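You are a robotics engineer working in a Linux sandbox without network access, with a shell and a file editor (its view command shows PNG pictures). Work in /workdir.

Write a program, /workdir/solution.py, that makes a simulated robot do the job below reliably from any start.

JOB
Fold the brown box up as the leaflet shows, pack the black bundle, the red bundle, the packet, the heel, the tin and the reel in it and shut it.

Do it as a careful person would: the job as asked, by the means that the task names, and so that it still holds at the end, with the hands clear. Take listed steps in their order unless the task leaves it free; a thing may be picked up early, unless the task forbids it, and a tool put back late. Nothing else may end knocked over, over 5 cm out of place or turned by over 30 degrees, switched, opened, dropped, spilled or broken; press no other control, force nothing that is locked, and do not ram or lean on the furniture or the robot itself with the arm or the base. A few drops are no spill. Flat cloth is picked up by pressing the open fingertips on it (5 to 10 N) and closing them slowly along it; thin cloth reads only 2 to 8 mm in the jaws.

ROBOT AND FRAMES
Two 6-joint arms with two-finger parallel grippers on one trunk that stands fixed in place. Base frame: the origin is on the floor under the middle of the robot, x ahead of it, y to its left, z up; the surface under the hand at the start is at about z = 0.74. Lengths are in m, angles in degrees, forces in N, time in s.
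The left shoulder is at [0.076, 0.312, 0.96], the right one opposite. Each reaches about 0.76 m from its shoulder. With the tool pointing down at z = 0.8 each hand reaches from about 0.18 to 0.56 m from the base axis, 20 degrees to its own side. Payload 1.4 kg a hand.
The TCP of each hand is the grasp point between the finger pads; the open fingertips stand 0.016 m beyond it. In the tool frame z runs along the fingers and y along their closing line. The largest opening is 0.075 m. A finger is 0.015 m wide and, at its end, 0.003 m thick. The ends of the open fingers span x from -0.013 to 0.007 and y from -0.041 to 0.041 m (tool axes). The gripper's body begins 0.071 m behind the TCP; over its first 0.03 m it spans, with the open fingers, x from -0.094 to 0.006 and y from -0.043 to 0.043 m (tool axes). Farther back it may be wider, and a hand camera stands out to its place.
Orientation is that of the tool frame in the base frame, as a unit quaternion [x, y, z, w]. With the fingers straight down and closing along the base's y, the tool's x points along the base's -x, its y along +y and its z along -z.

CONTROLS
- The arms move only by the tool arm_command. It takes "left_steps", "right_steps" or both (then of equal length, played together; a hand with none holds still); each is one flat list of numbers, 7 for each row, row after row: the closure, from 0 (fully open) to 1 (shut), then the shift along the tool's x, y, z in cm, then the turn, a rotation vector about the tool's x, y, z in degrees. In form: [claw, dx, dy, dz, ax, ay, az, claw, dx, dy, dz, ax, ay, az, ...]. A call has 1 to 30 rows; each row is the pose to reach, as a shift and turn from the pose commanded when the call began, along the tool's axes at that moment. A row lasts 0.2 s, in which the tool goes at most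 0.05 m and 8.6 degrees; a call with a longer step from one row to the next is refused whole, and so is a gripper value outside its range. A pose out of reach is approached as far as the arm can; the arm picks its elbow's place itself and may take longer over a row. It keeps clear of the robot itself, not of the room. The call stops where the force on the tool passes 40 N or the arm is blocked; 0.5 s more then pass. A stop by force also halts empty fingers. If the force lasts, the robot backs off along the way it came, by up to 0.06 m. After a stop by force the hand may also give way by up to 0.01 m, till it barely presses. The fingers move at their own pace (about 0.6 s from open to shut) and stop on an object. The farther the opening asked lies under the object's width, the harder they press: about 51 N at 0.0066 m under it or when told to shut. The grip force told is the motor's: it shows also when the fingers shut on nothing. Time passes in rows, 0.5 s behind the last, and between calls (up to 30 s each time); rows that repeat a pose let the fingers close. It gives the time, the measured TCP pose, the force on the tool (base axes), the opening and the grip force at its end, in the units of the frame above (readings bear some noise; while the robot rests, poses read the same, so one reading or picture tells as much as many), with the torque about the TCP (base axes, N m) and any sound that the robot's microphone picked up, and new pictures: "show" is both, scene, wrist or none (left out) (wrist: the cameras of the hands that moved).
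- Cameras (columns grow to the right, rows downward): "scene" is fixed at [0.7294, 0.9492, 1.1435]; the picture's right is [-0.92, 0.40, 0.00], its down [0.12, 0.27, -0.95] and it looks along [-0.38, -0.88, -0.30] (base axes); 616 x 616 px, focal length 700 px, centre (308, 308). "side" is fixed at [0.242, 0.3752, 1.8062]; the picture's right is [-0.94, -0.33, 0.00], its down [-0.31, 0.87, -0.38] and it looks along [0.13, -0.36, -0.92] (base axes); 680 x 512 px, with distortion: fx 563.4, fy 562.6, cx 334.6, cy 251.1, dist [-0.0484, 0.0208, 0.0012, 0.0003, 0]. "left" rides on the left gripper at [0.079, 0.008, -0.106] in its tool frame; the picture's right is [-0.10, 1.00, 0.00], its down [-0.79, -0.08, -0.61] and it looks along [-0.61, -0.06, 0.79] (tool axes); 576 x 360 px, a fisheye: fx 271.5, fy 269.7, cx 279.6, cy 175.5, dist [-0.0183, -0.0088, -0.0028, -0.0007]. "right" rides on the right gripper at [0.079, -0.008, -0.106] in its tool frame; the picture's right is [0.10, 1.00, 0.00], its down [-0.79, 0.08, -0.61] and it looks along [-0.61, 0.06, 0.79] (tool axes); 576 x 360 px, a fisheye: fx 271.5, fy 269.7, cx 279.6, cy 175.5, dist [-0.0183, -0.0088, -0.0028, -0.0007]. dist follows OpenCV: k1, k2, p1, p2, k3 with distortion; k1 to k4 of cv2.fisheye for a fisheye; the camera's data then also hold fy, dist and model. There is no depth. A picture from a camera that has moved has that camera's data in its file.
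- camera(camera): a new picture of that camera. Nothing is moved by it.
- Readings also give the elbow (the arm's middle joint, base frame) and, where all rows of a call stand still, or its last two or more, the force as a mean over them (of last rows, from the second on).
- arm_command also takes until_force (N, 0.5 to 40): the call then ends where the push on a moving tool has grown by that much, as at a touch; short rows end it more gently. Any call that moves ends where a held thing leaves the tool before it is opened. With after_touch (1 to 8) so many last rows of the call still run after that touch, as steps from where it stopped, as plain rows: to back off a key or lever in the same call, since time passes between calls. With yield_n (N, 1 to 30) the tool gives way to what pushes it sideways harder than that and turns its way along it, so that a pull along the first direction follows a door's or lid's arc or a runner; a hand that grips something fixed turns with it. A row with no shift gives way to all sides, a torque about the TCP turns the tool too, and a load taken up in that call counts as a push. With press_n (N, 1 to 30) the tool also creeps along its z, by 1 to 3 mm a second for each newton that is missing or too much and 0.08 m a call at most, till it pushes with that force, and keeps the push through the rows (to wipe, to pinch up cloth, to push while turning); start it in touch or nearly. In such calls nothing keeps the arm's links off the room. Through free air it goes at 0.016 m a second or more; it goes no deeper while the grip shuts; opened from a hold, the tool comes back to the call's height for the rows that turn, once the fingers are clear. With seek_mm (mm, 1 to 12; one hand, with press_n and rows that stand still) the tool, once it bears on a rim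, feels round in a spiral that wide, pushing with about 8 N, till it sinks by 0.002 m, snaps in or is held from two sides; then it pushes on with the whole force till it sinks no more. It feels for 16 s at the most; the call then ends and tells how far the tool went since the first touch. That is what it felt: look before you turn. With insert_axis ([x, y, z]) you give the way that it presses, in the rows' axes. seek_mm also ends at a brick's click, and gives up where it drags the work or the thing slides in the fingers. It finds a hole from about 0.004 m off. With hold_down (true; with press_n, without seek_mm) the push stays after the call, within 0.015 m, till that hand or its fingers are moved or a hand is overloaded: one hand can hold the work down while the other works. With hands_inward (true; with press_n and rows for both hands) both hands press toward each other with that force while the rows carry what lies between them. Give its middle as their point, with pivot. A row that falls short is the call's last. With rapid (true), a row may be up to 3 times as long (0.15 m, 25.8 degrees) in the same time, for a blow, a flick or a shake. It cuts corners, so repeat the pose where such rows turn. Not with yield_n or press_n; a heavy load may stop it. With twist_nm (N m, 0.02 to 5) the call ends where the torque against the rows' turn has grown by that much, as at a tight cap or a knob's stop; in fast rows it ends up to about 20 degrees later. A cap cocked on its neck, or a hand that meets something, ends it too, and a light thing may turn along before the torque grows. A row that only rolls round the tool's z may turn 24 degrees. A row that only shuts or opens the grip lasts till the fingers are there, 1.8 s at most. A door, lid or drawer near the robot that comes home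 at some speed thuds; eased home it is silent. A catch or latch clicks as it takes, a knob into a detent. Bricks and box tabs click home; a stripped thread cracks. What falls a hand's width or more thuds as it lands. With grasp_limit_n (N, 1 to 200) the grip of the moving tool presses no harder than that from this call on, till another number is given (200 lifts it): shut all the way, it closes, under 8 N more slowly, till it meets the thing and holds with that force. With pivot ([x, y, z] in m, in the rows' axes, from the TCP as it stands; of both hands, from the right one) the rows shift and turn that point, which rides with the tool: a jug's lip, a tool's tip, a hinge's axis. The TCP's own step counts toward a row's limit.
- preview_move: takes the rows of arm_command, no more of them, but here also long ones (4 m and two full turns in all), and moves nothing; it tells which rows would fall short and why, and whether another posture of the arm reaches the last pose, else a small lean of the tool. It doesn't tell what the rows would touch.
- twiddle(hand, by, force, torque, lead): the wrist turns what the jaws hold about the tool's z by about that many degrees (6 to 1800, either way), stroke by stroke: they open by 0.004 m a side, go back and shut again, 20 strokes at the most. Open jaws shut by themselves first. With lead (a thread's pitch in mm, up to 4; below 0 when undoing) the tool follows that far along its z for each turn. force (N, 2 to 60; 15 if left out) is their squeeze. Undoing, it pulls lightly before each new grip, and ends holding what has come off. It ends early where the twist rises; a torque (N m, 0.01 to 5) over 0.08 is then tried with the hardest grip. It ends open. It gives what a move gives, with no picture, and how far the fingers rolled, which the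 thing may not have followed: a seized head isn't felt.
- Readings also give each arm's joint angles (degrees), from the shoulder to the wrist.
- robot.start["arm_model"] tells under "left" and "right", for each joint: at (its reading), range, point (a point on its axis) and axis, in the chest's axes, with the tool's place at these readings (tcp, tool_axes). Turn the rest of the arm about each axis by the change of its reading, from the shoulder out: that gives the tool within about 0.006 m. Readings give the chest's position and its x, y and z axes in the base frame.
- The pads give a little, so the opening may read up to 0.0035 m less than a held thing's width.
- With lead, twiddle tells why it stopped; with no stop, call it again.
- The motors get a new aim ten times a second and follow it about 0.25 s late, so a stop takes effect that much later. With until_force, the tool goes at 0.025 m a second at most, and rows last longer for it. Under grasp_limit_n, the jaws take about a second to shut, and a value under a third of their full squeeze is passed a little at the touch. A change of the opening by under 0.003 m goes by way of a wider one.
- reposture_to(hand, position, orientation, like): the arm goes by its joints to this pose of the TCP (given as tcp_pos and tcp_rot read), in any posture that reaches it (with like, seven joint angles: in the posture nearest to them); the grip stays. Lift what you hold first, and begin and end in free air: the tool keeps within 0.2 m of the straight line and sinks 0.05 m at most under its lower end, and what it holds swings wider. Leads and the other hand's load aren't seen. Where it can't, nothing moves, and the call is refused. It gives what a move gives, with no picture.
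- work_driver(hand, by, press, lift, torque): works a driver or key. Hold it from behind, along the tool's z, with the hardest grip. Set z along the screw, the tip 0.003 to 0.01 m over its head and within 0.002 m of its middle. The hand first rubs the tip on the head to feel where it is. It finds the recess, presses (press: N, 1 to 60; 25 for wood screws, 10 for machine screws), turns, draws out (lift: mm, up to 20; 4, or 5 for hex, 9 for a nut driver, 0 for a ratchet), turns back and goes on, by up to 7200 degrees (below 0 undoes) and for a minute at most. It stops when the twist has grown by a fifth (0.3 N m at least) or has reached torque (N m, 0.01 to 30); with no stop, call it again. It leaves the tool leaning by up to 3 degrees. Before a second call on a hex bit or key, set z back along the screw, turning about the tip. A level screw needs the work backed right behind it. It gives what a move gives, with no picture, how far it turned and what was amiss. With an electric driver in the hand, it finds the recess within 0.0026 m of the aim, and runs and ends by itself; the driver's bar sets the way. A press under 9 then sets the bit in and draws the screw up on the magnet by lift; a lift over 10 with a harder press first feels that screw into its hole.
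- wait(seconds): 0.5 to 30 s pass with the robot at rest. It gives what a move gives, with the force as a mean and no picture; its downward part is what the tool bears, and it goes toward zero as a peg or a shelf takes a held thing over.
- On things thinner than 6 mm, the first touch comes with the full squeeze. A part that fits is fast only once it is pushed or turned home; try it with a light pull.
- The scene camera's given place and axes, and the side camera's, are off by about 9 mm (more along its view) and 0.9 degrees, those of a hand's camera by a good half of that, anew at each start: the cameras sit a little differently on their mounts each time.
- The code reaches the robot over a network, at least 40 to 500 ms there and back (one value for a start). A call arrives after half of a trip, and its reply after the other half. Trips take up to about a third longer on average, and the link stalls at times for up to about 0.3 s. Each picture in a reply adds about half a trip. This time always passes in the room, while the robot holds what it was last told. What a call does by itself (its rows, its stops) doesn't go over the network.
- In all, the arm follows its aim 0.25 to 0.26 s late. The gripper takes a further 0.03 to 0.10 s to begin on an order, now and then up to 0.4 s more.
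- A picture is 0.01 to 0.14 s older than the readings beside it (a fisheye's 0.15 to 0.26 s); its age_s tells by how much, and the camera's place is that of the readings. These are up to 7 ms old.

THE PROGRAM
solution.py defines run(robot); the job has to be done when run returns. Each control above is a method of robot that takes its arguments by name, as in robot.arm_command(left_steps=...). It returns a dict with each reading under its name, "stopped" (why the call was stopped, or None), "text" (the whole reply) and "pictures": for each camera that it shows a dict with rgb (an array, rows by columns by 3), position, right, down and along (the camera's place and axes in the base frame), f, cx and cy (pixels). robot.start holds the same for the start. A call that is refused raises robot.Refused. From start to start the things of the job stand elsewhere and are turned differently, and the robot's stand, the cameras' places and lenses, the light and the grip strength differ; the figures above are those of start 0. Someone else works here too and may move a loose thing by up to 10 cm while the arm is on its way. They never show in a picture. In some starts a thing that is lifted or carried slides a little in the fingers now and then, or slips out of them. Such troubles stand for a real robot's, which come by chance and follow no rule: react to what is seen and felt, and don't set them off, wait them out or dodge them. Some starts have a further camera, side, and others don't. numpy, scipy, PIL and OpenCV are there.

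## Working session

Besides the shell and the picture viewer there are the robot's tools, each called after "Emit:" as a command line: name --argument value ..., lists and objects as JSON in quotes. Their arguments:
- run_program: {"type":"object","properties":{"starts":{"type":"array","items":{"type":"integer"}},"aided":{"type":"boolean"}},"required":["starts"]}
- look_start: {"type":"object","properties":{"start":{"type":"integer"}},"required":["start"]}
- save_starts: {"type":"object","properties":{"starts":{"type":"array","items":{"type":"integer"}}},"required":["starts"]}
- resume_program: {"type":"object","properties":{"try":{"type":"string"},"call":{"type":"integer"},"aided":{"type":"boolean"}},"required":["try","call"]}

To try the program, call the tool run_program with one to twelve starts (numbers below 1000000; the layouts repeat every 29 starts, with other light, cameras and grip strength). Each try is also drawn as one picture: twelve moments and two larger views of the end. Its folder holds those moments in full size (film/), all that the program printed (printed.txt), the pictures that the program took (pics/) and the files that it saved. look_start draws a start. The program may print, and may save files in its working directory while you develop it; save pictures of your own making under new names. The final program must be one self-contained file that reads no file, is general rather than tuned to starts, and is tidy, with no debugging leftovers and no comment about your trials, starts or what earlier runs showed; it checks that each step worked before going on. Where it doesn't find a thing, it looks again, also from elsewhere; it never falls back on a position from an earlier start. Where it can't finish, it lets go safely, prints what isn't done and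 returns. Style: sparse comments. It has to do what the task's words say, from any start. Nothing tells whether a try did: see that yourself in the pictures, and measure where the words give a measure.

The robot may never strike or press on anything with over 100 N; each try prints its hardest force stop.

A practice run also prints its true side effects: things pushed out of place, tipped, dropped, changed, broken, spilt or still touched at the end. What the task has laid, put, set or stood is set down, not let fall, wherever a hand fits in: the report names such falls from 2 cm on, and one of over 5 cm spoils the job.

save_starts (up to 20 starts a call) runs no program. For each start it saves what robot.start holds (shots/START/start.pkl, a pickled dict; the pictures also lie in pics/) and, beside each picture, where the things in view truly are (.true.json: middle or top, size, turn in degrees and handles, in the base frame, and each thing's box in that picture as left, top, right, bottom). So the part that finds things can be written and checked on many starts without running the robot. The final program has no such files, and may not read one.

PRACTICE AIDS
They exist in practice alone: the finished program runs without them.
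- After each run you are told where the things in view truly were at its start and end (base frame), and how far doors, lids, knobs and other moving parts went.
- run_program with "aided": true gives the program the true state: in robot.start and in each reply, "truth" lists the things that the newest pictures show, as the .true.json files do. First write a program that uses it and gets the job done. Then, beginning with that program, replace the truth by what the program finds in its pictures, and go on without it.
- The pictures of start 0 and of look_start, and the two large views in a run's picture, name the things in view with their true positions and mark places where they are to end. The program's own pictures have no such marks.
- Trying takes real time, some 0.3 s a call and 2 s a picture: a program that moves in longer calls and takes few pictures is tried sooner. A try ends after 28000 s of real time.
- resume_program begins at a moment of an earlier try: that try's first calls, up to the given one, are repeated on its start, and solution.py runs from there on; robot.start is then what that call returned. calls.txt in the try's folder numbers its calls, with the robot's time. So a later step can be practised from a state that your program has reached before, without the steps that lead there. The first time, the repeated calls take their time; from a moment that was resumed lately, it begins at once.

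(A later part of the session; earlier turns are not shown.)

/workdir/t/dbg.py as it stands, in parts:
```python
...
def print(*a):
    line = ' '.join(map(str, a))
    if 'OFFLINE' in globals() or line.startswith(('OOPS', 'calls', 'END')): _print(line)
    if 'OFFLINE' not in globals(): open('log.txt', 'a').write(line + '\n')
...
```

```bash
cd /workdir && for r in 094_start137 094_start9325 092_start59 092_start64; do echo $r; grep  "latch\|SOUND\|STOP.*left" runs/$r/log.txt | cut -c1-100 | head -32; done; sed -n 1,400p src/c_arms.py | sed -n 95,260p
```

```text
094_start137
   STOP 189 ['left'] stopped in row 3 (left hand): the held thing left the tool; the commanded pose 
     latch [-67.7  12.6] gap 26.9 grip 3.8 F -4 front=90 top=98 inner=58
     latch [-75.   11.8] gap 8.5 grip 33.0 F 2 front=90 top=69 inner=111
     latch [-76.9   8.3] gap 8.5 grip 32.6 F -8 front=90 top=69 inner=111
     latch [-78.6   7.2] gap 8.5 grip 33.3 F -14 front=90 top=69 inner=111
     latch [-70.8  13.3] gap 28.6 grip 0.1 F -4 front=90 top=70 inner=107
     latch [-75.2  14.8] gap 8.6 grip 35.7 F 2 front=90 top=68 inner=112
     latch [-76.3  11.9] gap 8.6 grip 35.7 F -8 front=90 top=68 inner=112
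     latch [-77.9  11.5] gap 8.6 grip 36.1 F -14 front=90 top=68 inner=112
     latch [-80.9   9.1] gap 8.6 grip 35.7 F -20 front=90 top=68 inner=112
     latch [-83.1   5.1] gap 8.6 grip 36.2 F -26 front=90 top=70 inner=111
   STOP 349 ['left'] stopped in row 2 (left hand): the force on the tool passed its limit at 40 N (t
     latch [-81.5   7. ] gap 19.3 grip 0.3 F 0 front=90 top=70 inner=108
     latch [-76.6   8.9] gap 8.5 grip 54.7 F 2 front=90 top=69 inner=112
     latch [-78.6   5.9] gap 9.2 grip 9.8 F -8 front=90 top=71 inner=109
     latch [-76.9  12.5] gap 29.0 grip 0.1 F -4 front=90 top=74 inner=105
     latch [-76.1   9. ] gap 8.4 grip 56.0 F 2 front=90 top=76 inner=104
     latch [-77.8   6. ] gap 8.9 grip 12.2 F -8 front=90 top=76 inner=104
     latch [-74.   13.1] gap 29.2 grip 0.1 F -4 front=90 top=77 inner=102
     latch [-76.    8.5] gap 8.6 grip 55.4 F 2 front=90 top=78 inner=103
     latch [-78.2   5.9] gap 9.0 grip 9.5 F -8 front=90 top=79 inner=102
#358 !! latch_front the tabs did not click (362,-24) y0 t0 front=90 inner=102 Rside=91 top=79 Rbear=
  RECOVER 358 the tabs did not click ['ensure', 'front', 'front_up', 'latch_front']
     latch [-76.8   8.1] gap 28.4 grip 0.1 F -4 front=90 top=79 inner=100
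     latch [-72.7  10.4] gap 8.7 grip 54.6 F 2 front=90 top=79 inner=102
     latch [-74.3   7.2] gap 9.2 grip 9.4 F -8 front=90 top=79 inner=101
     latch [-76.5   9.2] gap 29.0 grip 0.0 F -4 front=90 top=79 inner=100
     latch [-72.1   9.8] gap 8.7 grip 55.3 F 2 front=90 top=79 inner=101
     latch [-72.9   7.1] gap 9.5 grip 9.6 F -8 front=90 top=79 inner=101
     latch [-74.4  10.8] gap 29.1 grip 0.0 F -4 front=90 top=79 inner=100
     latch [-71.7  10.2] gap 8.6 grip 55.0 F 2 front=90 top=79 inner=101
     latch [-73.6   7.2] gap 9.2 grip 9.4 F -8 front=90 top=79 inner=101
094_start9325
   STOP 131 ['left'] stopped in row 3 (left hand): the held thing left the tool; the commanded pose 
   STOP 132 ['left', 'right'] stopped in row 2 (left hand): the held thing left the tool; the comman
   STOP 175 ['right'] stopped in row 3 (right hand): the held thing left the tool; the commanded pos
     latch [-62.2  11.2] gap 26.6 grip 3.5 F -4 front=90 top=96 inner=62
   STOP 331 ['left'] stopped in row 3 (left hand): the held thing left the tool; the commanded pose 
   STOP 332 ['left', 'right'] stopped in row 2 (left hand): the held thing left the tool; the comman
     latch [-69.8  13.7] gap 8.6 grip 39.2 F 2 front=90 top=70 inner=110
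     latch [-68.9  11.2] gap 8.6 grip 39.0 F -8 front=90 top=70 inner=110
     latch [-68.7   9.7] gap 8.6 grip 39.4 F -14 front=90 top=70 inner=110
     latch [-71.    7.6] gap 8.6 grip 39.0 F -20 front=90 top=70 inner=110
   STOP 337 ['left'] stopped in row 2 (left hand): the force on the tool passed its limit at 40 N (t
     latch [-71.   8.] gap 19.8 grip 0.1 F 0 front=90 top=70 inner=107
     latch [-70.8  12.9] gap 8.7 grip 38.9 F 2 front=90 top=69 inner=111
     latch [-69.8  10.5] gap 8.7 grip 38.6 F -8 front=90 top=69 inner=111
     latch [-69.9  10.3] gap 8.7 grip 39.1 F -14 front=90 top=69 inner=111
     latch [-71.9   8.5] gap 8.7 grip 38.3 F -20 front=90 top=69 inner=111
     latch [-73.5   4.7] gap 8.7 grip 38.6 F -26 front=90 top=69 inner=111
   STOP 344 ['left'] stopped in row 2 (left hand): the force on the tool passed its limit at 40 N (t
     latch [-69.9   7.5] gap 17.3 grip 0.1 F 0 front=90 top=70 inner=106
     latch [-72.   11.8] gap 8.5 grip 39.9 F 2 front=90 top=70 inner=110
     latch [-69.5  10.5] gap 8.5 grip 40.0 F -8 front=90 top=70 inner=110
     latch [-69.1   9.8] gap 8.5 grip 39.7 F -14 front=90 top=70 inner=110
     latch [-72.2   7.1] gap 8.5 grip 39.6 F -20 front=90 top=70 inner=110
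   STOP 350 ['left'] stopped in row 2 (left hand): the force on the tool passed its limit at 40 N (t
     latch [-70.2   8. ] gap 17.5 grip 0.4 F 0 front=90 top=70 inner=107
     latch [-71.3  12.5] gap 8.2 grip 45.2 F 2 front=90 top=70 inner=110
     latch [-69.7  10.9] gap 8.7 grip 14.7 F -8 front=90 top=71 inner=109
     latch [-69.3   9.7] gap 8.8 grip 15.1 F -14 front=90 top=77 inner=103
   SOUND 355 heard: click, click
     latch [-70.7   6.5] gap 8.7 grip 20.5 F -20 front=90 top=80 inner=100
#355 latch_front left g8.7/2.2 (356,35) y-1 t0 front=90 inner=100 Rside=89 top=80 Rbear=97 Lfear=90 
092_start59
   STOP 167 ['left'] stopped in row 3 (left hand): the held thing left the tool; the commanded pose 
   STOP 207 ['right'] stopped in row 3 (right hand): the held thing left the tool; the commanded pos
   STOP 208 ['left', 'right'] stopped in row 2 (right hand): the held thing left the tool; the comma
   STOP 209 ['left', 'right'] stopped in row 2 (right hand): the held thing left the tool; the comma
   STOP 318 ['left'] stopped in row 2 (left hand): the held thing left the tool; the commanded pose 
   STOP 320 ['left'] stopped in row 2 (left hand): the held thing left the tool; the commanded pose 
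     latch [-67.   12.2] gap 27.3 grip 6.6 F -4 front=90 top=97 inner=60
     latch [-73.8  13.4] gap 8.7 grip 36.1 F 2 front=90 top=69 inner=111
     latch [-75.8  10.8] gap 8.7 grip 36.7 F -8 front=90 top=69 inner=111
     latch [-77.6   9.6] gap 8.7 grip 36.6 F -14 front=90 top=69 inner=111
     latch [-80.5   7.7] gap 8.7 grip 36.6 F -20 front=90 top=70 inner=110
   STOP 326 ['left'] stopped in row 2 (left hand): the force on the tool passed its limit at 40 N (t
     latch [-79.5   8.4] gap 17.7 grip 1.0 F 0 front=90 top=70 inner=106
     latch [-76.5  11. ] gap 8.4 grip 35.5 F 2 front=90 top=70 inner=110
     latch [-78.    9.1] gap 8.4 grip 35.1 F -8 front=90 top=70 inner=110
     latch [-79.3   8. ] gap 8.4 grip 35.1 F -14 front=90 top=70 inner=110
     latch [-73.6  11.4] gap 28.7 grip 0.1 F -4 front=90 top=70 inner=108
     latch [-74.8  13.3] gap 8.8 grip 40.8 F 2 front=90 top=68 inner=112
     latch [-76.6  11. ] gap 8.8 grip 40.5 F -8 front=90 top=68 inner=112
     latch [-78.2   9.7] gap 8.8 grip 40.4 F -14 front=90 top=68 inner=112
     latch [-80.6   8.5] gap 8.8 grip 40.8 F -20 front=90 top=68 inner=112
     latch [-83.3   4.2] gap 8.8 grip 40.5 F -26 front=90 top=69 inner=112
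   STOP 337 ['left'] stopped in row 2 (left hand): the force on the tool passed its limit at 40 N (t
     latch [-81.6   7.8] gap 19.4 grip 0.3 F 0 front=90 top=70 inner=109
     latch [-76.4   9.5] gap 8.2 grip 54.9 F 2 front=90 top=70 inner=111
     latch [-78.4   6.8] gap 9.3 grip 14.5 F -8 front=90 top=71 inner=110
     latch [-73.7  11.7] gap 28.9 grip 0.0 F -4 front=90 top=74 inner=105
     latch [-74.7   9.4] gap 8.6 grip 55.0 F 2 front=90 top=76 inner=104
     latch [-77.    6.7] gap 9.1 grip 12.6 F -8 front=90 top=77 inner=103
#343 !! latch_front the tabs did not click (361,-16) y-1 t0 front=90 inner=103 Rside=90 top=77 Lfear
  RECOVER 343 the tabs did not click ['ensure', 'front', 'front_up', 'latch_front']
     latch [-78.8   7.9] gap 29.3 grip 0.1 F -4 front=90 top=78 inner=101
092_start64
   STOP 183 ['right'] stopped in row 4 (right hand): the held thing left the tool; the commanded pos
   STOP 197 ['right'] stopped in row 3 (right hand): the held thing left the tool; the commanded pos
   STOP 201 ['right'] stopped in row 3 (right hand): the held thing left the tool; the commanded pos
   STOP 217 ['right'] stopped in row 3 (right hand): the held thing left the tool; the commanded pos
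   STOP 352 ['left'] row 11 (row 11: the arm would meet the robot's body; short by 0.004 m and 0.0 d
   STOP 369 ['left'] stopped in row 2 (left hand): the held thing left the tool; the commanded pose 
     latch [-62.7  17.3] gap 29.4 grip 3.6 F -4 front=90 top=98 inner=52
   STOP 373 ['left'] stopped in row 3 (left hand): the held thing left the tool; the commanded pose 
     latch [-63.5   6.1] gap 29.5 grip 2.3 F -8 front=90 top=98 inner=58
     latch [-71.1  13. ] gap 8.5 grip 31.1 F 2 front=90 top=70 inner=111
     latch [-73.1  10.8] gap 8.5 grip 31.8 F -8 front=90 top=70 inner=111
     latch [-75.4   5.9] gap 8.5 grip 31.7 F -14 front=90 top=70 inner=110
     latch [-66.6  16.7] gap 28.9 grip 0.1 F -4 front=90 top=70 inner=107
     latch [-73.4   6.4] gap 28.9 grip 0.2 F -8 front=90 top=70 inner=107
     latch [-71.   21.1] gap 8.5 grip 54.1 F 2 front=90 top=69 inner=111
     latch [-73.6  19. ] gap 9.1 grip 9.3 F -8 front=90 top=70 inner=110
     latch [-75.2  17.1] gap 9.5 grip 10.4 F -14 front=90 top=78 inner=102
   SOUND 383 heard: click, click
     latch [-77.4  11.1] gap 9.0 grip 14.2 F -20 front=90 top=81 inner=100
#383 latch_front left g9.0/2.1 (360,-15) y-3 t0 inner=100 front=90 Rside=90 top=81 Rbear=95 Lfear=90
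   STOP 384 ['left'] stopped in row 2 (left hand): the force on the tool passed its limit at 40 N (t
    def read(self, reply):
        n = self.name
        self.told = pose(np.array(reply[n + "_tcp_pos"]) * 1000, Rotation.from_quat(reply[n + "_tcp_rot"]).as_matrix())
        self.q = np.array(reply[n + "_joint angles"])[JOINTS]
        self.gap, self.squeeze = reply[n + "_finger_gap"] * 1000, reply[n + "_grasp_force"]

    def settle(self):
        """Takes the measured pose as the commanded one, as the robot does after a stop."""
        self.sent, self.aim, self.at = self.told, self.q, self.q
        self.lead, self.push, self.moved = np.zeros(6), np.zeros(3), False

    def fell_short(self, at_the_end):
        """Estimates the pose that the robot has commanded in place of one out of reach."""
        self.sent, self.astray = self.told @ inv(self.arm.fk(self.aim)) @ self.sent if at_the_end else self.told, True
        if at_the_end:
            self.aim = self.q

    @property
    def T(self):
        return self.arm.real(self.q, self.way)

    @property
    def goal(self):
        return self.arm.real(self.aim, self.way)

    @property
    def tip(self):
        return apply(self.T, TIP)

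    def give(self, direction):
        """How many mm the tip yields for each newton along this direction."""
        lever = self.arm.jacobian(self.q)[1][:3].T @ direction
        return lever @ np.radians(lever / 1000 / GAIN)

    def flex(self, q):
        return self.arm.jacobian(q)[1][:3].T @ self.push / 1000 / GAIN

    def rows(self, step):
        """Commands for one waypoint, led by the joints' friction and by the force asked."""
        arm = self.arm
        if step.T is None and step.push.any() and not self.moved:
            self.aim = self.q
        self.moved = True
        A, push, first, out = self.goal, self.push, self.aim, []
        B = A if step.T is None else step.T
        self.claw = self.claw if step.gap is None else 1 - step.gap / 75
        far, turn = apart(A, B)
        count = max(step.rows, int(np.ceil(max(far / step.pace, turn / min(7.0, step.pace)))))
        if step.swing:
            last, room = arm.solve(B, None, self.way)
            count = max(count, int(np.abs(last - first).max() / 8) + 1)
        for t in np.arange(1, count + 1) / count:
            q, room = (first + t * (last - first), room) if step.swing else arm.solve(blend(A, B, t), self.aim, self.way)
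            if room < -6:
                raise Failed(f"the {self.name} arm cannot reach {B[:3, 3].round()}")
            way = np.clip(self.way + (q - self.aim) / 0.7, -1, 1)
            q = np.clip(q - arm.slip(q, way) + arm.slip(q, self.way), arm.low, arm.high)
            self.aim, self.way, self.push = q, way, push + t * (step.push - push)
            q = q + self.flex(q)
            moving = np.abs(q - self.at) > 0.15
            self.lead, self.at = np.where(moving, np.sign(q - self.at), self.lead), np.where(moving, q, self.at)
            command = np.clip(q + STICK * self.lead - SAG, arm.low + [0.5, 0.5, -3.5, 0.5, 0.5, 0.5], arm.high - 0.5)
            out.append((arm.fk(command), self.claw))
        return out


class Rig:
    def __init__(self, robot):
        self.robot = robot
        self.hands = {n: Hand(n, robot.start) for n in HANDS}
        self.clicks, self.still = 0, True

    def call(self, control, **args):
        self.still = control == "camera"
        try:
            reply = getattr(self.robot, control)(**args)
        except self.robot.Refused as refusal:
            raise Failed(f"the robot refused a move: {refusal}")
        self.clicks += sum(line.count("click") for line in reply.get("text", "").split("\n") if "heard" in line)
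        if "left_tcp_pos" in reply:
            for hand in self.hands.values():
                hand.read(reply)
        return reply

    def picture(self, name):
        if not self.still:
            time.sleep(0.25)
        hand = self.hands[name]
        picture = Picture(self.call("camera", camera=name)["pictures"][name])
        picture.hand, picture.q, picture.way, picture.gap = name, hand.q, hand.way, hand.gap
        return self.locate(picture)

    def locate(self, picture):
        """Places the camera of a picture by the arm's model."""
        hand = self.hands[picture.hand]
        T = hand.arm.real(picture.q, picture.way)
        picture.T, picture.tip = T @ hand.mount, apply(T, TIP)
        return picture

    def plan(self, plans):
        """Rows for lists of Steps, one list for each hand named, in step with each other."""
        tracks = {n: [] for n in plans}
        for hand in map(self.hands.get, plans):
            hand.at, hand.moved = hand.q + hand.flex(hand.q), False
        for i in range(max(map(len, plans.values()))):
            for n, plan in plans.items():
                if i < len(plan):
                    tracks[n] += self.hands[n].rows(plan[i])
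            longest = max(map(len, tracks.values()))
            for track in tracks.values():
                track += track[-1:] * (longest - len(track))
        return [dict(zip(tracks, row)) for row in zip(*tracks.values())]

    def move(self, squeeze=None, **plans):
        hands = [self.hands[n] for n in plans]
        before = [dict(vars(hand)) for hand in hands]
        try:
            rows = self.plan(plans)
        except Failed:
            for hand, state in zip(hands, before):
                vars(hand).update(state)
            raise
        self.play(rows, squeeze)
        for _ in range(3):
            before = [hand.q for hand in hands]
            if not any(np.abs(hand.q - hand.aim).max() > 4 and not hand.push.any() for hand in hands):
                break
            self.play(rows[-1:] * 2)
            if max(np.abs(hand.q - q).max() for hand, q in zip(hands, before)) < 1:
                break

    def spread(self, rows):
        """The rows with more between them wherever a step would be too long."""
        last, out = {n: self.hands[n].sent for n in rows[0]}, []
        for row in rows:
            parts = 1 + int(max(max(far / 48, turn / 8.3) for n in row for far, turn in [apart(last[n], row[n][0])]))
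            out += [{n: (blend(last[n], T, k / parts), claw) for n, (T, claw) in row.items()} for k in range(1, parts + 1)]
            last = {n: row[n][0] for n in row}
        return out

    def play(self, rows, squeeze=None):
        """Sends rows. A call that ends only because card came loose from the jaws is taken up where it ended."""
        rows, patience = self.spread(rows), 3
        while rows:
            held = {n: (hand.sent, hand.claw) for n, hand in self.hands.items()}
            reply = self.send(rows[:30], squeeze)
            stop = str(reply["stopped"] or "")
            if "left the tool" in stop and patience:
                for hand in self.hands.values():
                    hand.sent = hand.told
                done = min([int(row) for row in re.findall(r"row (\d+)", stop)] + [len(rows), 30]) - 1
                rows, patience = self.spread([held | row for row in rows[done:]]), patience - 1
                continue
            if stop:
                self.halt(stop, rows[0])
            for name, why in re.findall(r"(left|right) hand out of reach(.*)", reply["text"]):
                self.hands[name].fell_short(len(rows) <= 30)
                if any(float(far) > 0.02 for far in re.findall(r"short by ([\d.]+) m", why)):
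                    raise Stopped(f"the {name} arm fell short")
            rows = self.spread(rows[30:]) if rows[30:] else []

    def halt(self, why, moving=()):
        """A stop takes the load off both hands; one that was only holding the work presses again."""
        idle = {n: [Step(push=hand.push, rows=2)] for n, hand in self.hands.items() if n not in moving and hand.push.any()}
        for hand in self.hands.values():
            hand.settle()
```

```bash
cd /workdir && cat > /tmp/w.py <<'E'
import glob,re
for f in sorted(glob.glob('runs/0[89][0-9]_*/log.txt')):
    L=[re.match(r'\s+latch \[\s*(\S+)\s+(\S+)\s*\] gap (\S+) grip (\S+) F (\S+) front=(\S+) top=(\S+) inner=(\S+)',l) for l in open(f)]
    L=[list(map(float,m.groups())) for m in L if m]
    out=[]
    for a,b in zip(L,L[1:]):
        if b[2]<11 and b[3]<28 and a[2]<11 and a[6]<74 and b[5]>85: out.append(f"g{b[3]:.0f}/F{-b[4]:.0f}/x{b[0]:.0f}/z{b[1]:.0f}/dz{a[1]-b[1]:.0f}:{b[6]-a[6]:+.0f}")
    if out: print(f[5:-8],' '.join(out[:9]))
E
python3 /tmp/w.py; sed -n 260,300p src/c_arms.py
```

```text
088_start1 g11/F8/x-73/z12/dz3:+4
088_start13 g9/F8/x-71/z16/dz2:+7
088_start19 g14/F8/x-75/z8/dz3:+4
088_start20 g15/F8/x-77/z13/dz2:+0 g15/F14/x-78/z11/dz2:+4 g15/F20/x-80/z9/dz2:+7
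088_start21 g18/F8/x-75/z10/dz2:+0 g18/F14/x-76/z8/dz1:+3 g19/F20/x-78/z6/dz2:+8
088_start25 g13/F8/x-73/z14/dz2:+1 g14/F14/x-74/z12/dz2:+10
088_start4 g12/F8/x-78/z10/dz4:+1 g12/F14/x-80/z8/dz2:+8
088_start6 g13/F8/x-72/z14/dz2:+1 g14/F14/x-73/z12/dz2:+9
089_start1 g11/F8/x-72/z16/dz3:+2 g12/F14/x-73/z15/dz2:+8
089_start13 g9/F8/x-72/z15/dz2:+7
089_start40 g8/F8/x-75/z16/dz3:+1 g14/F14/x-76/z14/dz2:+9
089_start51 g10/F8/x-71/z13/dz3:+6
089_start7 g9/F8/x-74/z16/dz2:+3 g11/F14/x-75/z13/dz3:+7
089_start8 g23/F8/x-73/z15/dz0:+0 g22/F14/x-74/z15/dz1:+0 g23/F20/x-74/z14/dz0:+4
089_start9 g10/F8/x-75/z14/dz2:+5
090_start10 g17/F8/x-75/z9/dz3:+3 g17/F14/x-76/z8/dz1:+2
090_start12 g11/F8/x-74/z14/dz2:+1 g11/F14/x-76/z12/dz2:+10
090_start15 g10/F8/x-72/z11/dz2:+3 g11/F14/x-72/z9/dz2:+7
090_start16 g10/F8/x-72/z10/dz2:+3 g12/F14/x-71/z8/dz2:+7
090_start17 g15/F8/x-70/z15/dz2:+2 g15/F14/x-70/z14/dz1:+2
090_start18 g13/F8/x-75/z12/dz3:+1 g14/F14/x-77/z10/dz2:+2 g14/F20/x-80/z8/dz3:+8
090_start24 g9/F8/x-74/z14/dz2:+4
090_start26 g15/F8/x-70/z16/dz1:+0 g15/F14/x-70/z15/dz2:+9
090_start27 g13/F8/x-68/z10/dz4:+2 g14/F14/x-69/z7/dz2:+8
090_start28 g10/F8/x-72/z14/dz2:+7
091_start29 g9/F8/x-72/z13/dz2:+7
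091_start3 g8/F8/x-75/z7/dz2:+4 g15/F8/x-75/z8/dz3:+1
091_start31 g10/F8/x-70/z14/dz2:+0 g11/F14/x-72/z11/dz2:+10
091_start33 g10/F8/x-73/z12/dz4:+4 g11/F14/x-75/z10/dz2:+8
091_start41 g14/F8/x-78/z14/dz2:+1 g14/F14/x-80/z12/dz1:+6
091_start43 g9/F8/x-77/z11/dz3:+4 g14/F14/x-78/z8/dz2:+8
091_start44 g10/F8/x-74/z15/dz2:+3 g11/F14/x-74/z13/dz3:+7
091_start46 g16/F8/x-70/z14/dz4:+3 g15/F14/x-70/z14/dz0:+2
091_start49 g5/F8/x-69/z16/dz2:+0 g14/F8/x-71/z14/dz2:+0 g14/F14/x-72/z12/dz2:+7
091_start52 g24/F8/x-72/z13/dz2:+0 g23/F14/x-73/z12/dz1:+0 g24/F20/x-75/z9/dz3:+2 g24/F26/x-77/z5/dz5:+8
091_start69 g13/F8/x-71/z12/dz2:+1 g13/F14/x-72/z11/dz1:+8
092_start59 g14/F8/x-78/z7/dz3:+1
092_start60 g12/F8/x-71/z14/dz2:+1 g13/F14/x-73/z13/dz2:+6
092_start64 g9/F8/x-74/z19/dz2:+1 g10/F14/x-75/z17/dz2:+8
092_start66 g10/F8/x-72/z15/dz1:+4
092_start67 g9/F8/x-71/z15/dz2:+7
092_start70 g10/F8/x-76/z8/dz4:+4
092_start78 g11/F8/x-72/z14/dz2:+4 g11/F14/x-73/z12/dz2:+7
092_start81 g8/F8/x-74/z16/dz2:+3 g10/F14/x-75/z14/dz2:+7
092_start86 g10/F8/x-71/z10/dz3:+3 g10/F14/x-72/z8/dz2:+7
092_start98 g9/F8/x-77/z10/dz3:+6
094_start119 g8/F8/x-73/z8/dz3:+0 g10/F14/x-73/z7/dz1:+0 g9/F8/x-74/z15/dz1:+0 g10/F14/x-74/z14/dz1:+1 g10/F20/x-74/z7/dz6:+0 g9/F8/x-74/z16/dz2:+0 g9/F14/x-75/z15/dz1:+1 g11/F20/x-75/z10/dz6:+1 g10/F26/x-76/z3/dz7:+0
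094_start137 g10/F8/x-79/z6/dz3:+2
094_start138 g14/F8/x-72/z8/dz3:+0 g15/F14/x-73/z7/dz2:+7
094_start140 g10/F8/x-72/z14/dz2:+4
094_start141 g13/F8/x-71/z13/dz2:+1 g14/F14/x-72/z12/dz2:+9
094_start143 g11/F8/x-68/z13/dz2:+1
094_start6306 g9/F8/x-71/z14/dz2:+7
094_start8338 g10/F8/x-74/z13/dz3:+4 g15/F14/x-73/z10/dz2:+7
094_start9325 g15/F8/x-70/z11/dz2:+1 g15/F14/x-69/z10/dz1:+6
            hand.settle()
        if idle and moving:
            self.move(**idle)
        raise Stopped(why)

    def wait(self, seconds):
        stop = self.call("wait", seconds=seconds)["stopped"]
        if stop:
            self.halt(stop)

    def resync(self, name):
        """Rows are relative, so a command that the robot has altered is given anew as an absolute pose."""
        hand = self.hands[name]
        if hand.astray or np.abs(hand.q - hand.aim).max() > 1.6:
            self.call("reposture_to", hand=name, position=list(hand.sent[:3, 3] / 1000), like=list(np.insert(hand.q, 2, 0)),
                      orientation=list(Rotation.from_matrix(hand.sent[:3, :3]).as_quat()))
            hand.astray = False

    def send(self, rows, squeeze):
        args = {} if squeeze is None else {"grasp_limit_n": squeeze}
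        for n in rows[0]:
            back = inv(self.hands[n].sent)
            args[n + "_steps"] = [float(v) for row in rows for D in [back @ row[n][0]]
                                  for v in (row[n][1], *D[:3, 3] / 10, *rotvec(D))]
        reply = self.call("arm_command", **args)
        for n in rows[0]:
            self.hands[n].sent = rows[-1][n][0]
        return reply
```

```bash
cd /workdir && cat t/x5.py; for r in 091_start3 091_start5; do grep -A14 "RECOVER" runs/$r/log.txt | cut -c1-150 | head -22; done; cat src/g_moves.py
```

```text
MODE=None
def provoke(robot,modes):
    global MODE
    for s,m in modes.items():
        st=pickle.load(open(f'/workdir/shots/{s}/start.pkl','rb'))
        if np.allclose(st['left_tcp_pos']+st['right_tcp_pos'],robot.start['left_tcp_pos']+robot.start['right_tcp_pos'],atol=6e-4): MODE=m
    print('mode',MODE)
ONCE={}
def once(k):
    ONCE[k]=ONCE.get(k,0)+1;return ONCE[k]==1
_lf=Folder.latch_front
def _lf2(s,h):
    if MODE=='rolled' and once('l'): raise Failed('provoked')
    _lf(s,h)
Folder.latch_front=_lf2
_g3=Worker.go
def _go3(s,h,*st,**k):
    f=sys._getframe(1)
    if MODE=='half' and f.f_code.co_name=='roll_front' and f.f_locals.get('aim',0)>118 and once('h'): raise Failed('provoked')
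    _go(s,h,*st,**k)
    if f.f_code.co_name=='roll_front':
        H=s.hands[h];print('     roll aim',int(f.f_locals.get('aim',-1)),'F %.1f'%f.f_locals.get('force',0),s.where(h,TIP+Y*H.gap/2)[::2],_T('front','top','inner','left side','left front ear','right front ear'))
    if MODE in('drop','drop2') and f.f_code.co_name=='travel' and sys._getframe(2).f_code.co_name=='set_down' and s.walled():
        n=sys._getframe(2).f_locals['name']
        if n in {'drop':('black bundle','heel','reel'),'drop2':('red bundle','packet','tin')}[MODE] and once(n):
            H=s.hands[h];d={'black bundle':(-45,25),'heel':(10,30),'reel':(-30,-30),'red bundle':(-35,-10),'packet':(0,28),'tin':(-20,20)}[n]
            _go(s,h,Step(pose(s.box[:3,:3]@[*d,0])@H.goal,pace=10),Step(None,70,rows=3),Step(None,0,rows=5));print('  DROPPED',n,D['calls'])
Worker.go=_go3
def run(robot):
    provoke(robot,{3:'rolled',5:'half'});stages(Job(robot))
  RECOVER 297 provoked ['ensure', 'front', 'front_up', '_lf2']
#307 look ensure lr n175 s0.99 box err [0, -1, 0] 0 top=56(-3?) inner=16(+26?) Rfear=83(+7)
#318 look tidy lr n175 s0.99 box err [-1, 0, 0] 0 top=56(-5) inner=16(+31?) Rfear=83(+7)
#321 look aim lr n128 s0.98 box err [-1, -2, 0] 0 top=56(-9?) inner=16(+26?) Rfear=83(+7)
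#323 take_wall right g74.7/2.1 (356,19) y-1 t0 Rside=87 Rbear=99 Rfear=85 front=51 inner=16 top=56
#327 look aim lr n108 s0.92 box err [2, -2, 0] 0 top=56(-15?) inner=16(+16?)
     roll aim -1 F 0.0 [-47.   68.2] front=78 top=71 inner=19 Lside=89 Lfear=89 Rfear=89
     roll aim 80 F 5.0 [-35.3  57.3] front=80 top=80 inner=22 Lside=89 Lfear=89 Rfear=89
     roll aim 106 F 3.5 [-43.2  35.3] front=66 top=58 inner=15 Lside=90 Lfear=88 Rfear=89
     roll aim 140 F 3.0 [-70.1  20.7] front=57 top=56 inner=16 Lside=90 Lfear=88 Rfear=88
#332 roll_front left g36.1/2.1 (371,21) y3 t0 Rside=91 front=57 top=56 inner=16 Lfear=88 Rbear=99 Rfear=88 Lside=90
     latch [-96.4  15.9] gap 30.4 grip 14.6 F -4 front=48 top=66 inner=18
     latch [-79.1  38.8] gap 3.0 grip 15.9 F 2 front=88 top=5 inner=-1
#334 !! latch_front the left hand missed its grip (371,21) y3 t0 Rside=91 top=5 front=88 Rbear=99 Lfear=90 Rfear=90 Lside=89
  RECOVER 334 the left hand missed its grip ['ensure', 'front', 'front_up', '_lf2', 'latch_front', 'check_grip']
#344 look ensure lr n179 s0.95 box err [1, -1, 0] 0 top=31(+30?) inner=8(+40?) Rfear=83(+6)
#355 look tidy lr n151 s0.96 box err [0, -2, 0] 0 top=31(+23?) inner=8(+40?)
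#358 look aim lr n123 s0.96 box err [0, 1, 0] 0 front=51(-8) top=31(+24?) inner=8(+46?)
#360 take_wall left g2.2/75.1 (382,23) y0 t0 Lside=88 Lbear=97 Lfear=86 front=51 top=31 inner=8
#367 look ensure lr n149 s0.91 box err [-1, -1, 0] -0 top=31(+20?) inner=8(+65?) Rfear=83(+4)
#370 look aim lr n125 s0.93 box err [1, -1, 0] -0 front=51(-20) top=31(+22?) inner=8(+78?) Rfear=83(+8)
#372 take_wall right g74.9/2.0 (354,22) y2 t0 Rside=86 Rbear=99 Rfear=84 front=51 top=31 inner=8
  RECOVER 291 provoked ['ensure', 'front', 'front_up', 'roll_front', '_go3']
#301 look ensure lr n162 s0.98 box err [-1, -1, 0] 0 top=49(+43?) inner=1(+19?)
#312 look tidy lr n159 s0.98 box err [-2, 0, 0] 0 top=49(+53?) inner=1(+10?)
#315 look aim lr n127 s0.98 box err [-2, -1, 0] 0 top=49(+56?) inner=1(+4?)
#317 take_wall right g72.8/1.7 (357,-16) y1 t0 Rside=85 Rbear=96 Rfear=83 front=51 top=49
#321 look aim lr n98 s0.94 box err [-2, -2, 0] -0 top=49(+61?) inner=1(+2?)
     roll aim -1 F 0.0 [-58.   66.2] front=90 top=65 inner=2 Lside=89 Lfear=90 Rfear=90
     roll aim 80 F 5.0 [-41.4  57.2] front=90 top=83 inner=6 Lside=89 Lfear=90 Rfear=90
     roll aim 104 F 3.8 [-41.8  45.9] front=90 top=94 inner=14 Lside=90 Lfear=90 Rfear=90
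     roll aim 122 F 3.5 [-35.2  38.1] front=90 top=97 inner=19 Lside=90 Lfear=90 Rfear=90
     roll aim 131 F 4.5 [-37.1  33. ] front=90 top=98 inner=25 Lside=90 Lfear=90 Rfear=90
     roll aim 139 F 5.8 [-43.2  29.5] front=90 top=98 inner=34 Lside=90 Lfear=90 Rfear=90
     roll aim 140 F 6.7 [-47.9  23.1] front=90 top=97 inner=47 Lside=90 Lfear=90 Rfear=90
#329 roll_front left g36.2/2.2 (372,-21) y2 t0 inner=47 front=90 top=97 Rside=90 Rbear=96 Lfear=90 Rfear=90 Lside=90
     latch [-63.5  13.2] gap 27.1 grip 4.9 F -4 front=90 top=97 inner=60


# ---- looking and moving

# Fingertip places over the table with their leans, for the survey and for measuring the arms' errors.
WATCH = (335, 240, 250, 6, 24, 110)
SURVEY = [(300, 230, 255, 8, 0, 180), (470, 290, 225, 10, 0, 90), (310, 270, 250, 8, 0, 90), WATCH]
SEARCH = [(330, 130, 240, 10, 0, 150), (470, 200, 215, 25, 0, 180), (280, 340, 240, 0, 0, 130)]
TOUR = [(300, 200, 100, 0, 0, 150), (330, 80, 85, 0, 0, 180), (350, 25, 85, 15, 25, 180), (460, 40, 90, 15, 22, 180),
        (360, 130, 95, 10, 45, 180), (430, 130, 90, 22, 0, 180), (455, 110, 90, -4, 5, 160), (490, 220, 90, 0, 0, 110),
        (450, 50, 150, -8, 32, 110), (400, -30, 100, 28, 15, 90), (390, 75, 85, 0, 0, 90), (290, 10, 100, 0, 25, 90),
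        (290, 70, 90, 8, -12, 80), (270, 140, 110, 0, 40, 95), WATCH]
CAMERA_SIGMA = np.repeat([2.5, 0.6], 3)
STANDING = [6, 6, 0.3, 0.2, 0.2, 2]                     # how far a box on the table may have moved unseen


class Worker:
    def __init__(self, robot):
        self.rig = Rig(robot)
        self.hands = self.rig.hands
        self.box, self.displaced, self.match, self.white = None, False, 0.0, {}
        self.angles, self.doubt = dict.fromkeys(HINGES, 0.0), dict.fromkeys(HINGES, 0.4)
        self.offset = dict.fromkeys(HANDS, np.eye(4))

    def picture(self, hand):
        picture = self.rig.picture(hand)
        if self.white:
            picture.develop(self.white[hand], self.hands[hand].mount)
        return picture

    def survey(self, poses=SURVEY, hands=HANDS):
        pictures = []
        for place in poses:
            self.rig.move(**{h: [Step(self.over_table(h, *place), 75, pace=40, swing=True), Step()] for h in hands})
            pictures += map(self.picture, hands)
        return pictures

    def calibrate(self):
        """Measures the cameras' mounts and colours and the arms' errors, with the flat blank as the gauge."""
        def sight(pictures, box):
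            return Sighting(pictures, box, self.angles, [0.01] * 6, self.doubt, np.repeat([15, 3], 3)).refine()

        pictures = self.survey()
        for name, hand in self.hands.items():
            own = [p for p in pictures if p.hand == name]
            self.white[name], hand.mount = find_white(own), fit_mount(own, hand.mount)
            for picture in own:
                self.rig.locate(picture).develop(self.white[name], hand.mount)
        for _ in range(3):
            box = search_box(pictures, on_table(400, 0), self.angles, 200, 60)
            tours = [self.survey(TOUR, [hand]) for hand in HANDS]
            sightings = [sight([p], box) for p in pictures + tours[0] + tours[1]]
            good = [s for s in sightings if s.matched > 20 and s.share > 0.85]
            if min(sum(s.pictures[0].hand == hand for s in good) for hand in HANDS) >= 8:
                self.box, misses = calibrate(self.hands, good, box)
                if np.mean(misses > 4) < 0.08 and self.look().share > 0.8:
                    return [self.rig.locate(p) for p in pictures]
            for hand in self.hands.values():
                hand.arm.set_error(0 * hand.arm.error)
            pictures = self.survey()
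        raise Failed("the flat blank was not found")

    def expect(self, doubt, angles):
        self.angles.update(angles)
        self.doubt.update(dict.fromkeys(angles, doubt))

    def look(self, *hands, near=False, tipped=False, scan=()):
        """Updates the box's pose and folds; `near` also keeps what the pictures show of each arm's error."""
        pictures = [self.picture(hand) for hand in hands or HANDS]

        def sight(box, sigma, **guess):
            doubt = self.doubt | dict.fromkeys(guess, 20)
            seen = Sighting(pictures, box, self.angles | guess, sigma, doubt, CAMERA_SIGMA).refine()
            for hinge in scan:
                seen.scan(hinge, np.arange(-4, 126, 3.0))
            return seen

        seen = sight(self.box, [8, 8, 5, 3, 3, 4]) if tipped else sight(flat(self.box), STANDING)
        if seen.share < 0.85 and scan:
            sprung = sight(flat(self.box), STANDING, **{n: 0.6 * self.angles[n] for n in scan})
            if sprung.share > seen.share + 0.08:
                seen = sprung
        if seen.share < 0.7 and not tipped:
            wide = sight(search_box(pictures, flat(self.box), self.angles, 120, 30), [10, 10, 0.3, 0.2, 0.2, 4])
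            if wide.share > seen.share + 0.15 and wide.matched > seen.matched:
                seen = wide
        self.displaced = apart(self.box, seen.box)[0] > 35
        self.box, self.angles, self.match = seen.box, seen.angles, seen.share
        self.doubt = {n: min(self.doubt[n], 2 + 1.5 * seen.doubt[n]) for n in HINGES}
        self.offset = dict.fromkeys(HANDS, np.eye(4))
        if near:
            self.offset.update({p.hand: p.T @ inv(camera) for p, camera in zip(pictures, seen.cameras)})
        return seen

    def aim(self, *hands, **how):
        """Looks from close by before a hand makes contact."""
        self.look(*hands, near=True, **how)
        if self.displaced:
            raise Failed("the box is not where it was")

    def frame(self, hand):
        return self.offset[hand] @ self.box

    def at(self, hand, tip, z=-Z, x=-X, point=TIP, frame=None):
        m = MIRROR[hand]
        return (self.frame(hand) if frame is None else frame) @ tool(m * tip, m * z, m * x, m * point)

    def over_table(self, hand, x, y, z, *angles):
        return self.at(hand, [x, y, z], *lean(*angles), frame=on_table(0, 0))

    def way(self, hand, v):
        return self.frame(hand)[:3, :3] @ (MIRROR[hand] * v)

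    def where(self, hand, point=TIP):
        return MIRROR[hand] * apply(inv(self.frame(hand)) @ self.hands[hand].T, MIRROR[hand] * point)

    def go(self, hand, *steps, squeeze=None):
        self.rig.move(squeeze, **{hand: steps})

    def attempt(self, hand, *steps, squeeze=None):
        try:
            self.go(hand, *steps, squeeze=squeeze)
        except Stopped:
            return False
        return True

    def eased(self, hand, T):
        """T with the fingers tipped away from the arm's foot as far as its reach demands."""
        arm, tip = self.hands[hand].arm, apply(T, TIP)
        for deg in range(0, 61, 4):
            M = about(tip, np.cross(tip - arm.points[0], Z), deg) @ T
            q, room = arm.solve(M)
            if room > -np.inf and q[2] > 32 and q[3] < arm.high[3] - 4:
                return M
        return T

    def travel(self, hand, T, gap=None, height=110.0, pace=15.0):
        """Up, across and down to T."""
        A = self.hands[hand].goal
        top = max(TABLE + height, min(A[2, 3], T[2, 3]))
        up, over = (self.eased(hand, pose(Z * max(0, top - M[2, 3])) @ M) for M in (A, T))
        if self.hands[hand].astray:
            self.go(hand, Step(up, pace=20))
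            self.rig.resync(hand)
        self.go(hand, Step(up, pace=20), Step(over, gap, pace=40, swing=True), Step(T, pace=pace))

    def park(self, *hands):
        for hand in hands or HANDS:
            H, T = self.hands[hand], self.over_table(hand, *WATCH)
            if apart(H.goal, T)[0] > 15:
                up = self.eased(hand, pose(Z * max(0, TABLE + 170 - H.goal[2, 3])) @ H.goal)
                self.go(hand, Step(up, pace=20), Step(T, pace=40, swing=True), Step(gap=75, rows=2))
                self.rig.resync(hand)

    def hold(self, hand, x, y, force, inward):
        """Pins the bottom to the table."""
        leaning = lean(np.interp(x, [0, 100], [10, 15]), inward)
        self.travel(hand, self.at(hand, [x, y, 85], *leaning), 0)
        self.aim()
        self.go(hand, Step(self.at(hand, [x, y, 25], *leaning), pace=15), Step(self.at(hand, [x, y, -3], *leaning), pace=6))
        self.go(hand, Step(pose(-2 * Z) @ self.hands[hand].T, push=-force * Z, rows=3))

    def let_up(self, hand, by=25):
        self.go(hand, Step(rows=2), Step(self.eased(hand, pose(by * Z) @ self.hands[hand].goal), pace=10))

    def let_go(self, hand, gap=30, by=55):
        H = self.hands[hand]
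        if H.push.any():
            self.attempt(hand, Step(H.T, rows=3))
        self.attempt(hand, Step(None, gap, rows=3))
        self.go(hand, Step(H.goal @ pose(-by * Z), pace=14))

    def against(self, hand, panel, angles, spot, z, x, away=0.0):
        """The pose in which the shut fingers touch a panel's outer face, their tip over this spot of the blank."""
        F, m = frames({**self.angles, **angles})[panel], MIRROR[hand]
        T = tool(apply(F, m * [*spot, 0]), m * z, m * x)
        P = apply(inv(F) @ T, FINGERS)
        depth = P[depth_in(PANELS[panel][3], P) > 0, 2].max()
        T = pose(-(depth + away) * F[:3, 2]) @ T
        T = T @ pose(Z * max(0, 3.5 - apply(T, FINGERS)[:, 2].min()) / T[2, 2])
        return self.frame(hand) @ T, self.frame(hand)[:3, :3] @ F[:3, 2]

    def grip_on(self, hand, panel, angles, spot, into, flat_side):
        """The pose for gripping a panel at a spot of the blank, the fingers pointing along `into` on it."""
        F, m = frames({**self.angles, **angles})[panel], MIRROR[hand]
        return self.frame(hand) @ F @ tool(m * [*spot, MID], m * [*into, 0], m * [*flat_side, 0])

    def push_over(self, hand, panel, spot, leaning, end, force, back, dwell=0, also=lambda a: {}):
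        """Pushes a panel round its crease, leaning on it as hard as it takes, and follows it as it springs back."""
        H, first, steps = self.hands[hand], self.angles[panel], []

        def at(a, away=0.0):
            return self.against(hand, panel, {panel: a, **also(a)}, spot, *leaning(a), away)

        for a in np.linspace(first, end, int((end - first) / 8) + 2):
            T, normal = at(a)
            steps.append(Step(T, push=normal * force * min(1, (a - first) / 20), pace=6))
        self.go(hand, *steps)
        most = 2.5 * force
        for _ in range(6):
            self.go(hand, Step(T, push=normal * force, pace=5, rows=2))
            short = (apply(T, TIP) - H.tip) @ normal
            if short < 1.5 or force >= most:
                break
            force = min(most, force + 0.8 * short / H.give(normal))
        if dwell:
            self.rig.wait(dwell)
        self.go(hand, *[Step(at(a, 3)[0], pace=6) for a in np.linspace(end, end - back, 7)[1:]])
```

```bash
cd /workdir
cat t/ed.py; cat t/d3.py | head -60; ls t; grep "drag\|pick\|set_down\|packed\|topple" runs/094_start6306/log.txt | cut -c1-170; grep "drag\|pick\|set_down\|packed\|topple" runs/094_start9325/log.txt | cut -c1-170
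```

```text
def sub(path, a, b, n=1):
    path='/workdir/'+path;s=open(path).read(); assert s.count(a)>=1,(path,a); open(path,'w').write(s.replace(a,b) if n==0 else s.replace(a,b,n))
def cut(path, a, b, new):
    path='/workdir/'+path;s=open(path).read(); i=s.index(a); j=s.index(b,i) if b else len(s); open(path,'w').write(s[:i]+new+s[j:])
G,H,I,J='src/g_moves.py','src/h_fold.py','src/i_pack.py','src/j_job.py'
exec(open('/workdir/t/off.py').read())
import inspect
class _R:
    class Refused(Exception): pass
    start=ST
def _send(self,rows,*a):
    for n in rows[0]:
        H=self.hands[n];H.sent=rows[-1][n][0];H.q=H.aim;H.gap=max(2,75*(1-H.claw))
    return dict(stopped=None,text='')
Rig.send=_send;Rig.wait=Rig.resync=Rig.call=Rig.picture=Worker.look=Folder.check_grip=lambda s,*a,**k:None
def _lk(s,*a,**k):
    if inspect.stack(0)[1].function=='bend_flap' and s.angles['flap']==95: s.angles['flap']=100
Worker.look=_lk
_at=Worker.attempt
def fake(s,h,*a,**k):
    r=_at(s,h,*a,**k)
    if a[0].gap in (39,30) and a[0].push.any(): s.hands[h].gap=42
    return r
Worker.attempt=fake
_rows=Hand.rows;W={}
def rows(s,step):
    f=[x.function for x in inspect.stack(0)[3:8] if x.function not in('go','move','attempt','<module>','<listcomp>','fake','both','follow')];k=s.name[0]+':'+'<'.join(f[:2])
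    try: o=_rows(s,step)
    except Failed: W[k]=(-99,0);s.aim=s.aim;return [(s.sent,s.claw)]
    m=np.minimum(s.aim-s.arm.low,s.arm.high-s.aim);m[1]+=10
    if m.min()<W.get(k,(6,))[0]: W[k]=(int(m.min()),int(m.argmin()))
    return o
Hand.rows=rows
Packer.glance=lambda *a:True;Packer.locate=lambda s,*a:s.places.update(dict.fromkeys(SLOTS));Worker.picture=lambda *a:None
def pick(s,h,n,o): s.hands[h].gap=30;return 4
Packer.pick=pick
_rec=Packer.recover
def rec(s):
    import traceback;e=sys.exc_info()[1];print('  rec',e,[f.name for f in traceback.extract_tb(e.__traceback__)][-4:]);_rec(s)
Packer.recover=rec
LF=Folder.latch_front
for hx,hy in eval(sys.argv[1]):
    W.clear();j=Job(_R());j.box=j.home=on_table(hx,hy);j.park();j.edge=200;j.middle=0
    Folder.latch_front=lambda s,h,f=LF:(setattr(s.rig,'clicks',2),f(s,h))
    j.places={n:on_table(x,np.sign(SLOTS[n][1])*230) for n,x in zip(SLOTS,(720,320,480,320,700,480))}
    for f in (j.fold,j.fill,j.close):
        try: f()
        except Failed as e: print('FAILED',f.__name__,e)
    print(hx,hy,{k:v for k,v in W.items() if 'park' not in k})
cal073.pkl
d1.py
d2.py
d3.py
dbg.py
dry.py
ed.py
f.py
g.sh
grips.py
moved.py
off.py
scans.py
v.py
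x1.py
x2.py
x3.py
x4.py
x5.py
#82 pick right tin g75.2/46.0 (316,55) y-8 t0 
#86 set_down right tin g75.2/54.8 (316,55) y-8 t0 
#96 pick right heel g75.2/49.1 (316,55) y-8 t0 
#100 set_down right heel g75.2/57.8 (316,55) y-8 t0 
#403 pick left black bundle g32.0/74.5 (350,-7) y-26 t0 
#406 look set_down lr n104 s0.90 box err [-4, 2, 0] 0 Lfear=90(-5)
#409 set_down left black bundle g40.9/74.5 (350,-7) y-26 t0 
  packed black bundle in_box True seen [14. 15. -0.] true (array([ 9., 16., 13.]), 0)
#420 pick left reel g32.3/74.5 (350,-7) y-26 t0 
#423 look set_down lr n121 s0.92 box err [-2, 2, 0] 0 Lfear=90(-6)
#426 set_down left reel g41.4/74.5 (350,-7) y-26 t0 
  packed reel in_box True seen [34. 66. -0.] true (array([32., 68., 18.]), 0)
#437 drag left packet g59.6/74.5 (350,-7) y-26 t0 
#445 pick left packet g39.6/74.5 (350,-7) y-26 t0 
#448 look set_down lr n124 s0.91 box err [-3, 2, 0] 0 Lfear=90(-5) Rfear=90(-5)
#451 set_down left packet g48.4/74.5 (351,-2) y-26 t0 
  packed packet in_box True seen [-17.  67.   0.] true (array([-20.,  68.,  14.]), 0)
#478 drag right red bundle g74.5/0.0 (387,10) y26 t0 
#488 pick right red bundle g74.5/32.1 (387,11) y26 t0 
#491 look set_down lr n92 s0.85 box err [-3, 0, 0] 1 Rfear=90(-6) Rbear=94(+9)
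#495 set_down right red bundle g74.5/40.7 (387,12) y26 t0 
  packed red bundle in_box True seen [  6. -13.  -0.] true (array([  4., -15.,  13.]), 0)
#506 pick right tin g74.5/45.9 (387,12) y26 t0 
#509 look set_down lr n108 s0.89 box err [-2, -1, 0] 1 Rfear=90(-7)
#512 set_down right tin g74.5/54.7 (387,12) y26 t0 
  packed tin in_box True seen [ 30. -68.  -0.] true (array([ 29., -71.,  13.]), 0)
#523 pick right heel g74.5/49.3 (387,12) y26 t0 
#526 look set_down lr n106 s0.90 box err [-3, -1, 0] 1 Lfear=90(-4) Rfear=90(-6)
#529 set_down right heel g74.5/58.2 (385,10) y25 t0 
  packed heel in_box True seen [-29. -65.   0.] true (array([-29., -70.,  14.]), 0)
#83 pick right heel g74.7/48.6 (378,51) y-25 t0 
#87 set_down right heel g74.7/57.6 (378,51) y-25 t0 
#461 pick left black bundle g32.3/74.5 (342,-6) y-27 t0 
#464 look set_down lr n113 s0.94 box err [-4, 1, 0] 0 top=77(+7) Lfear=90(-5)
#467 set_down left black bundle g41.2/74.5 (342,-6) y-27 t0 
  packed black bundle in_box True seen [ 9. 18. -0.] true (array([ 5., 18., 13.]), 0)
#478 drag left packet g0.2/74.5 (342,-6) y-27 t0 
#488 pick left packet g39.6/74.5 (342,-6) y-27 t0 
#491 look set_down lr n125 s0.91 box err [-4, 1, 0] 1 top=77(+8) Lfear=90(-5) Lbear=96(-7) Rfear=90(-5)
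#494 set_down left packet g48.4/74.5 (347,-1) y-25 t0 
  packed packet in_box True seen [-25.  69.   0.] true (array([-30.,  69.,  14.]), 0)
#505 drag left reel g52.7/74.5 (347,-1) y-25 t0 
#515 pick left reel g32.5/74.5 (347,-1) y-25 t0 
#518 look set_down lr n124 s0.96 box err [-2, 2, 0] -0 top=77(+9) Lfear=90(-6) Lbear=96(-11)
#521 set_down left reel g41.4/74.5 (347,-1) y-25 t0 
  packed reel in_box True seen [32. 64. -0.] true (array([30., 65., 18.]), 0)
#546 pick right red bundle g74.6/32.1 (380,11) y25 t0 
#549 look set_down lr n100 s0.88 box err [-4, 0, 0] -0 top=77(+9) Lbear=96(-7) Rfear=90(-6) Rbear=96(+5)
#553 set_down right red bundle g74.6/40.7 (380,11) y25 t0 
  packed red bundle in_box True seen [  9. -17.  -0.] true (array([  4., -16.,  13.]), 0)
#564 pick right heel g74.6/48.8 (380,11) y25 t0 
#567 look set_down lr n107 s0.84 box err [-3, -1, 0] -0 top=77(+9) Lfear=90(-5) Rfear=90(-4) Rbear=96(+5)
#570 set_down right heel g74.6/57.6 (376,8) y24 t0 
  packed heel in_box True seen [-29. -63.   0.] true (array([-31., -69.,  14.]), 0)
#583 pick right tin g74.6/45.9 (376,8) y24 t0 
#586 look set_down lr n105 s0.88 box err [-2, -2, 0] -0 top=77(+9) Rfear=90(-6)
#589 set_down right tin g74.6/54.7 (375,8) y23 t0 
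  packed tin in_box True seen [ 26. -63.   0.] true (array([ 25., -66.,  13.]), 0)
```

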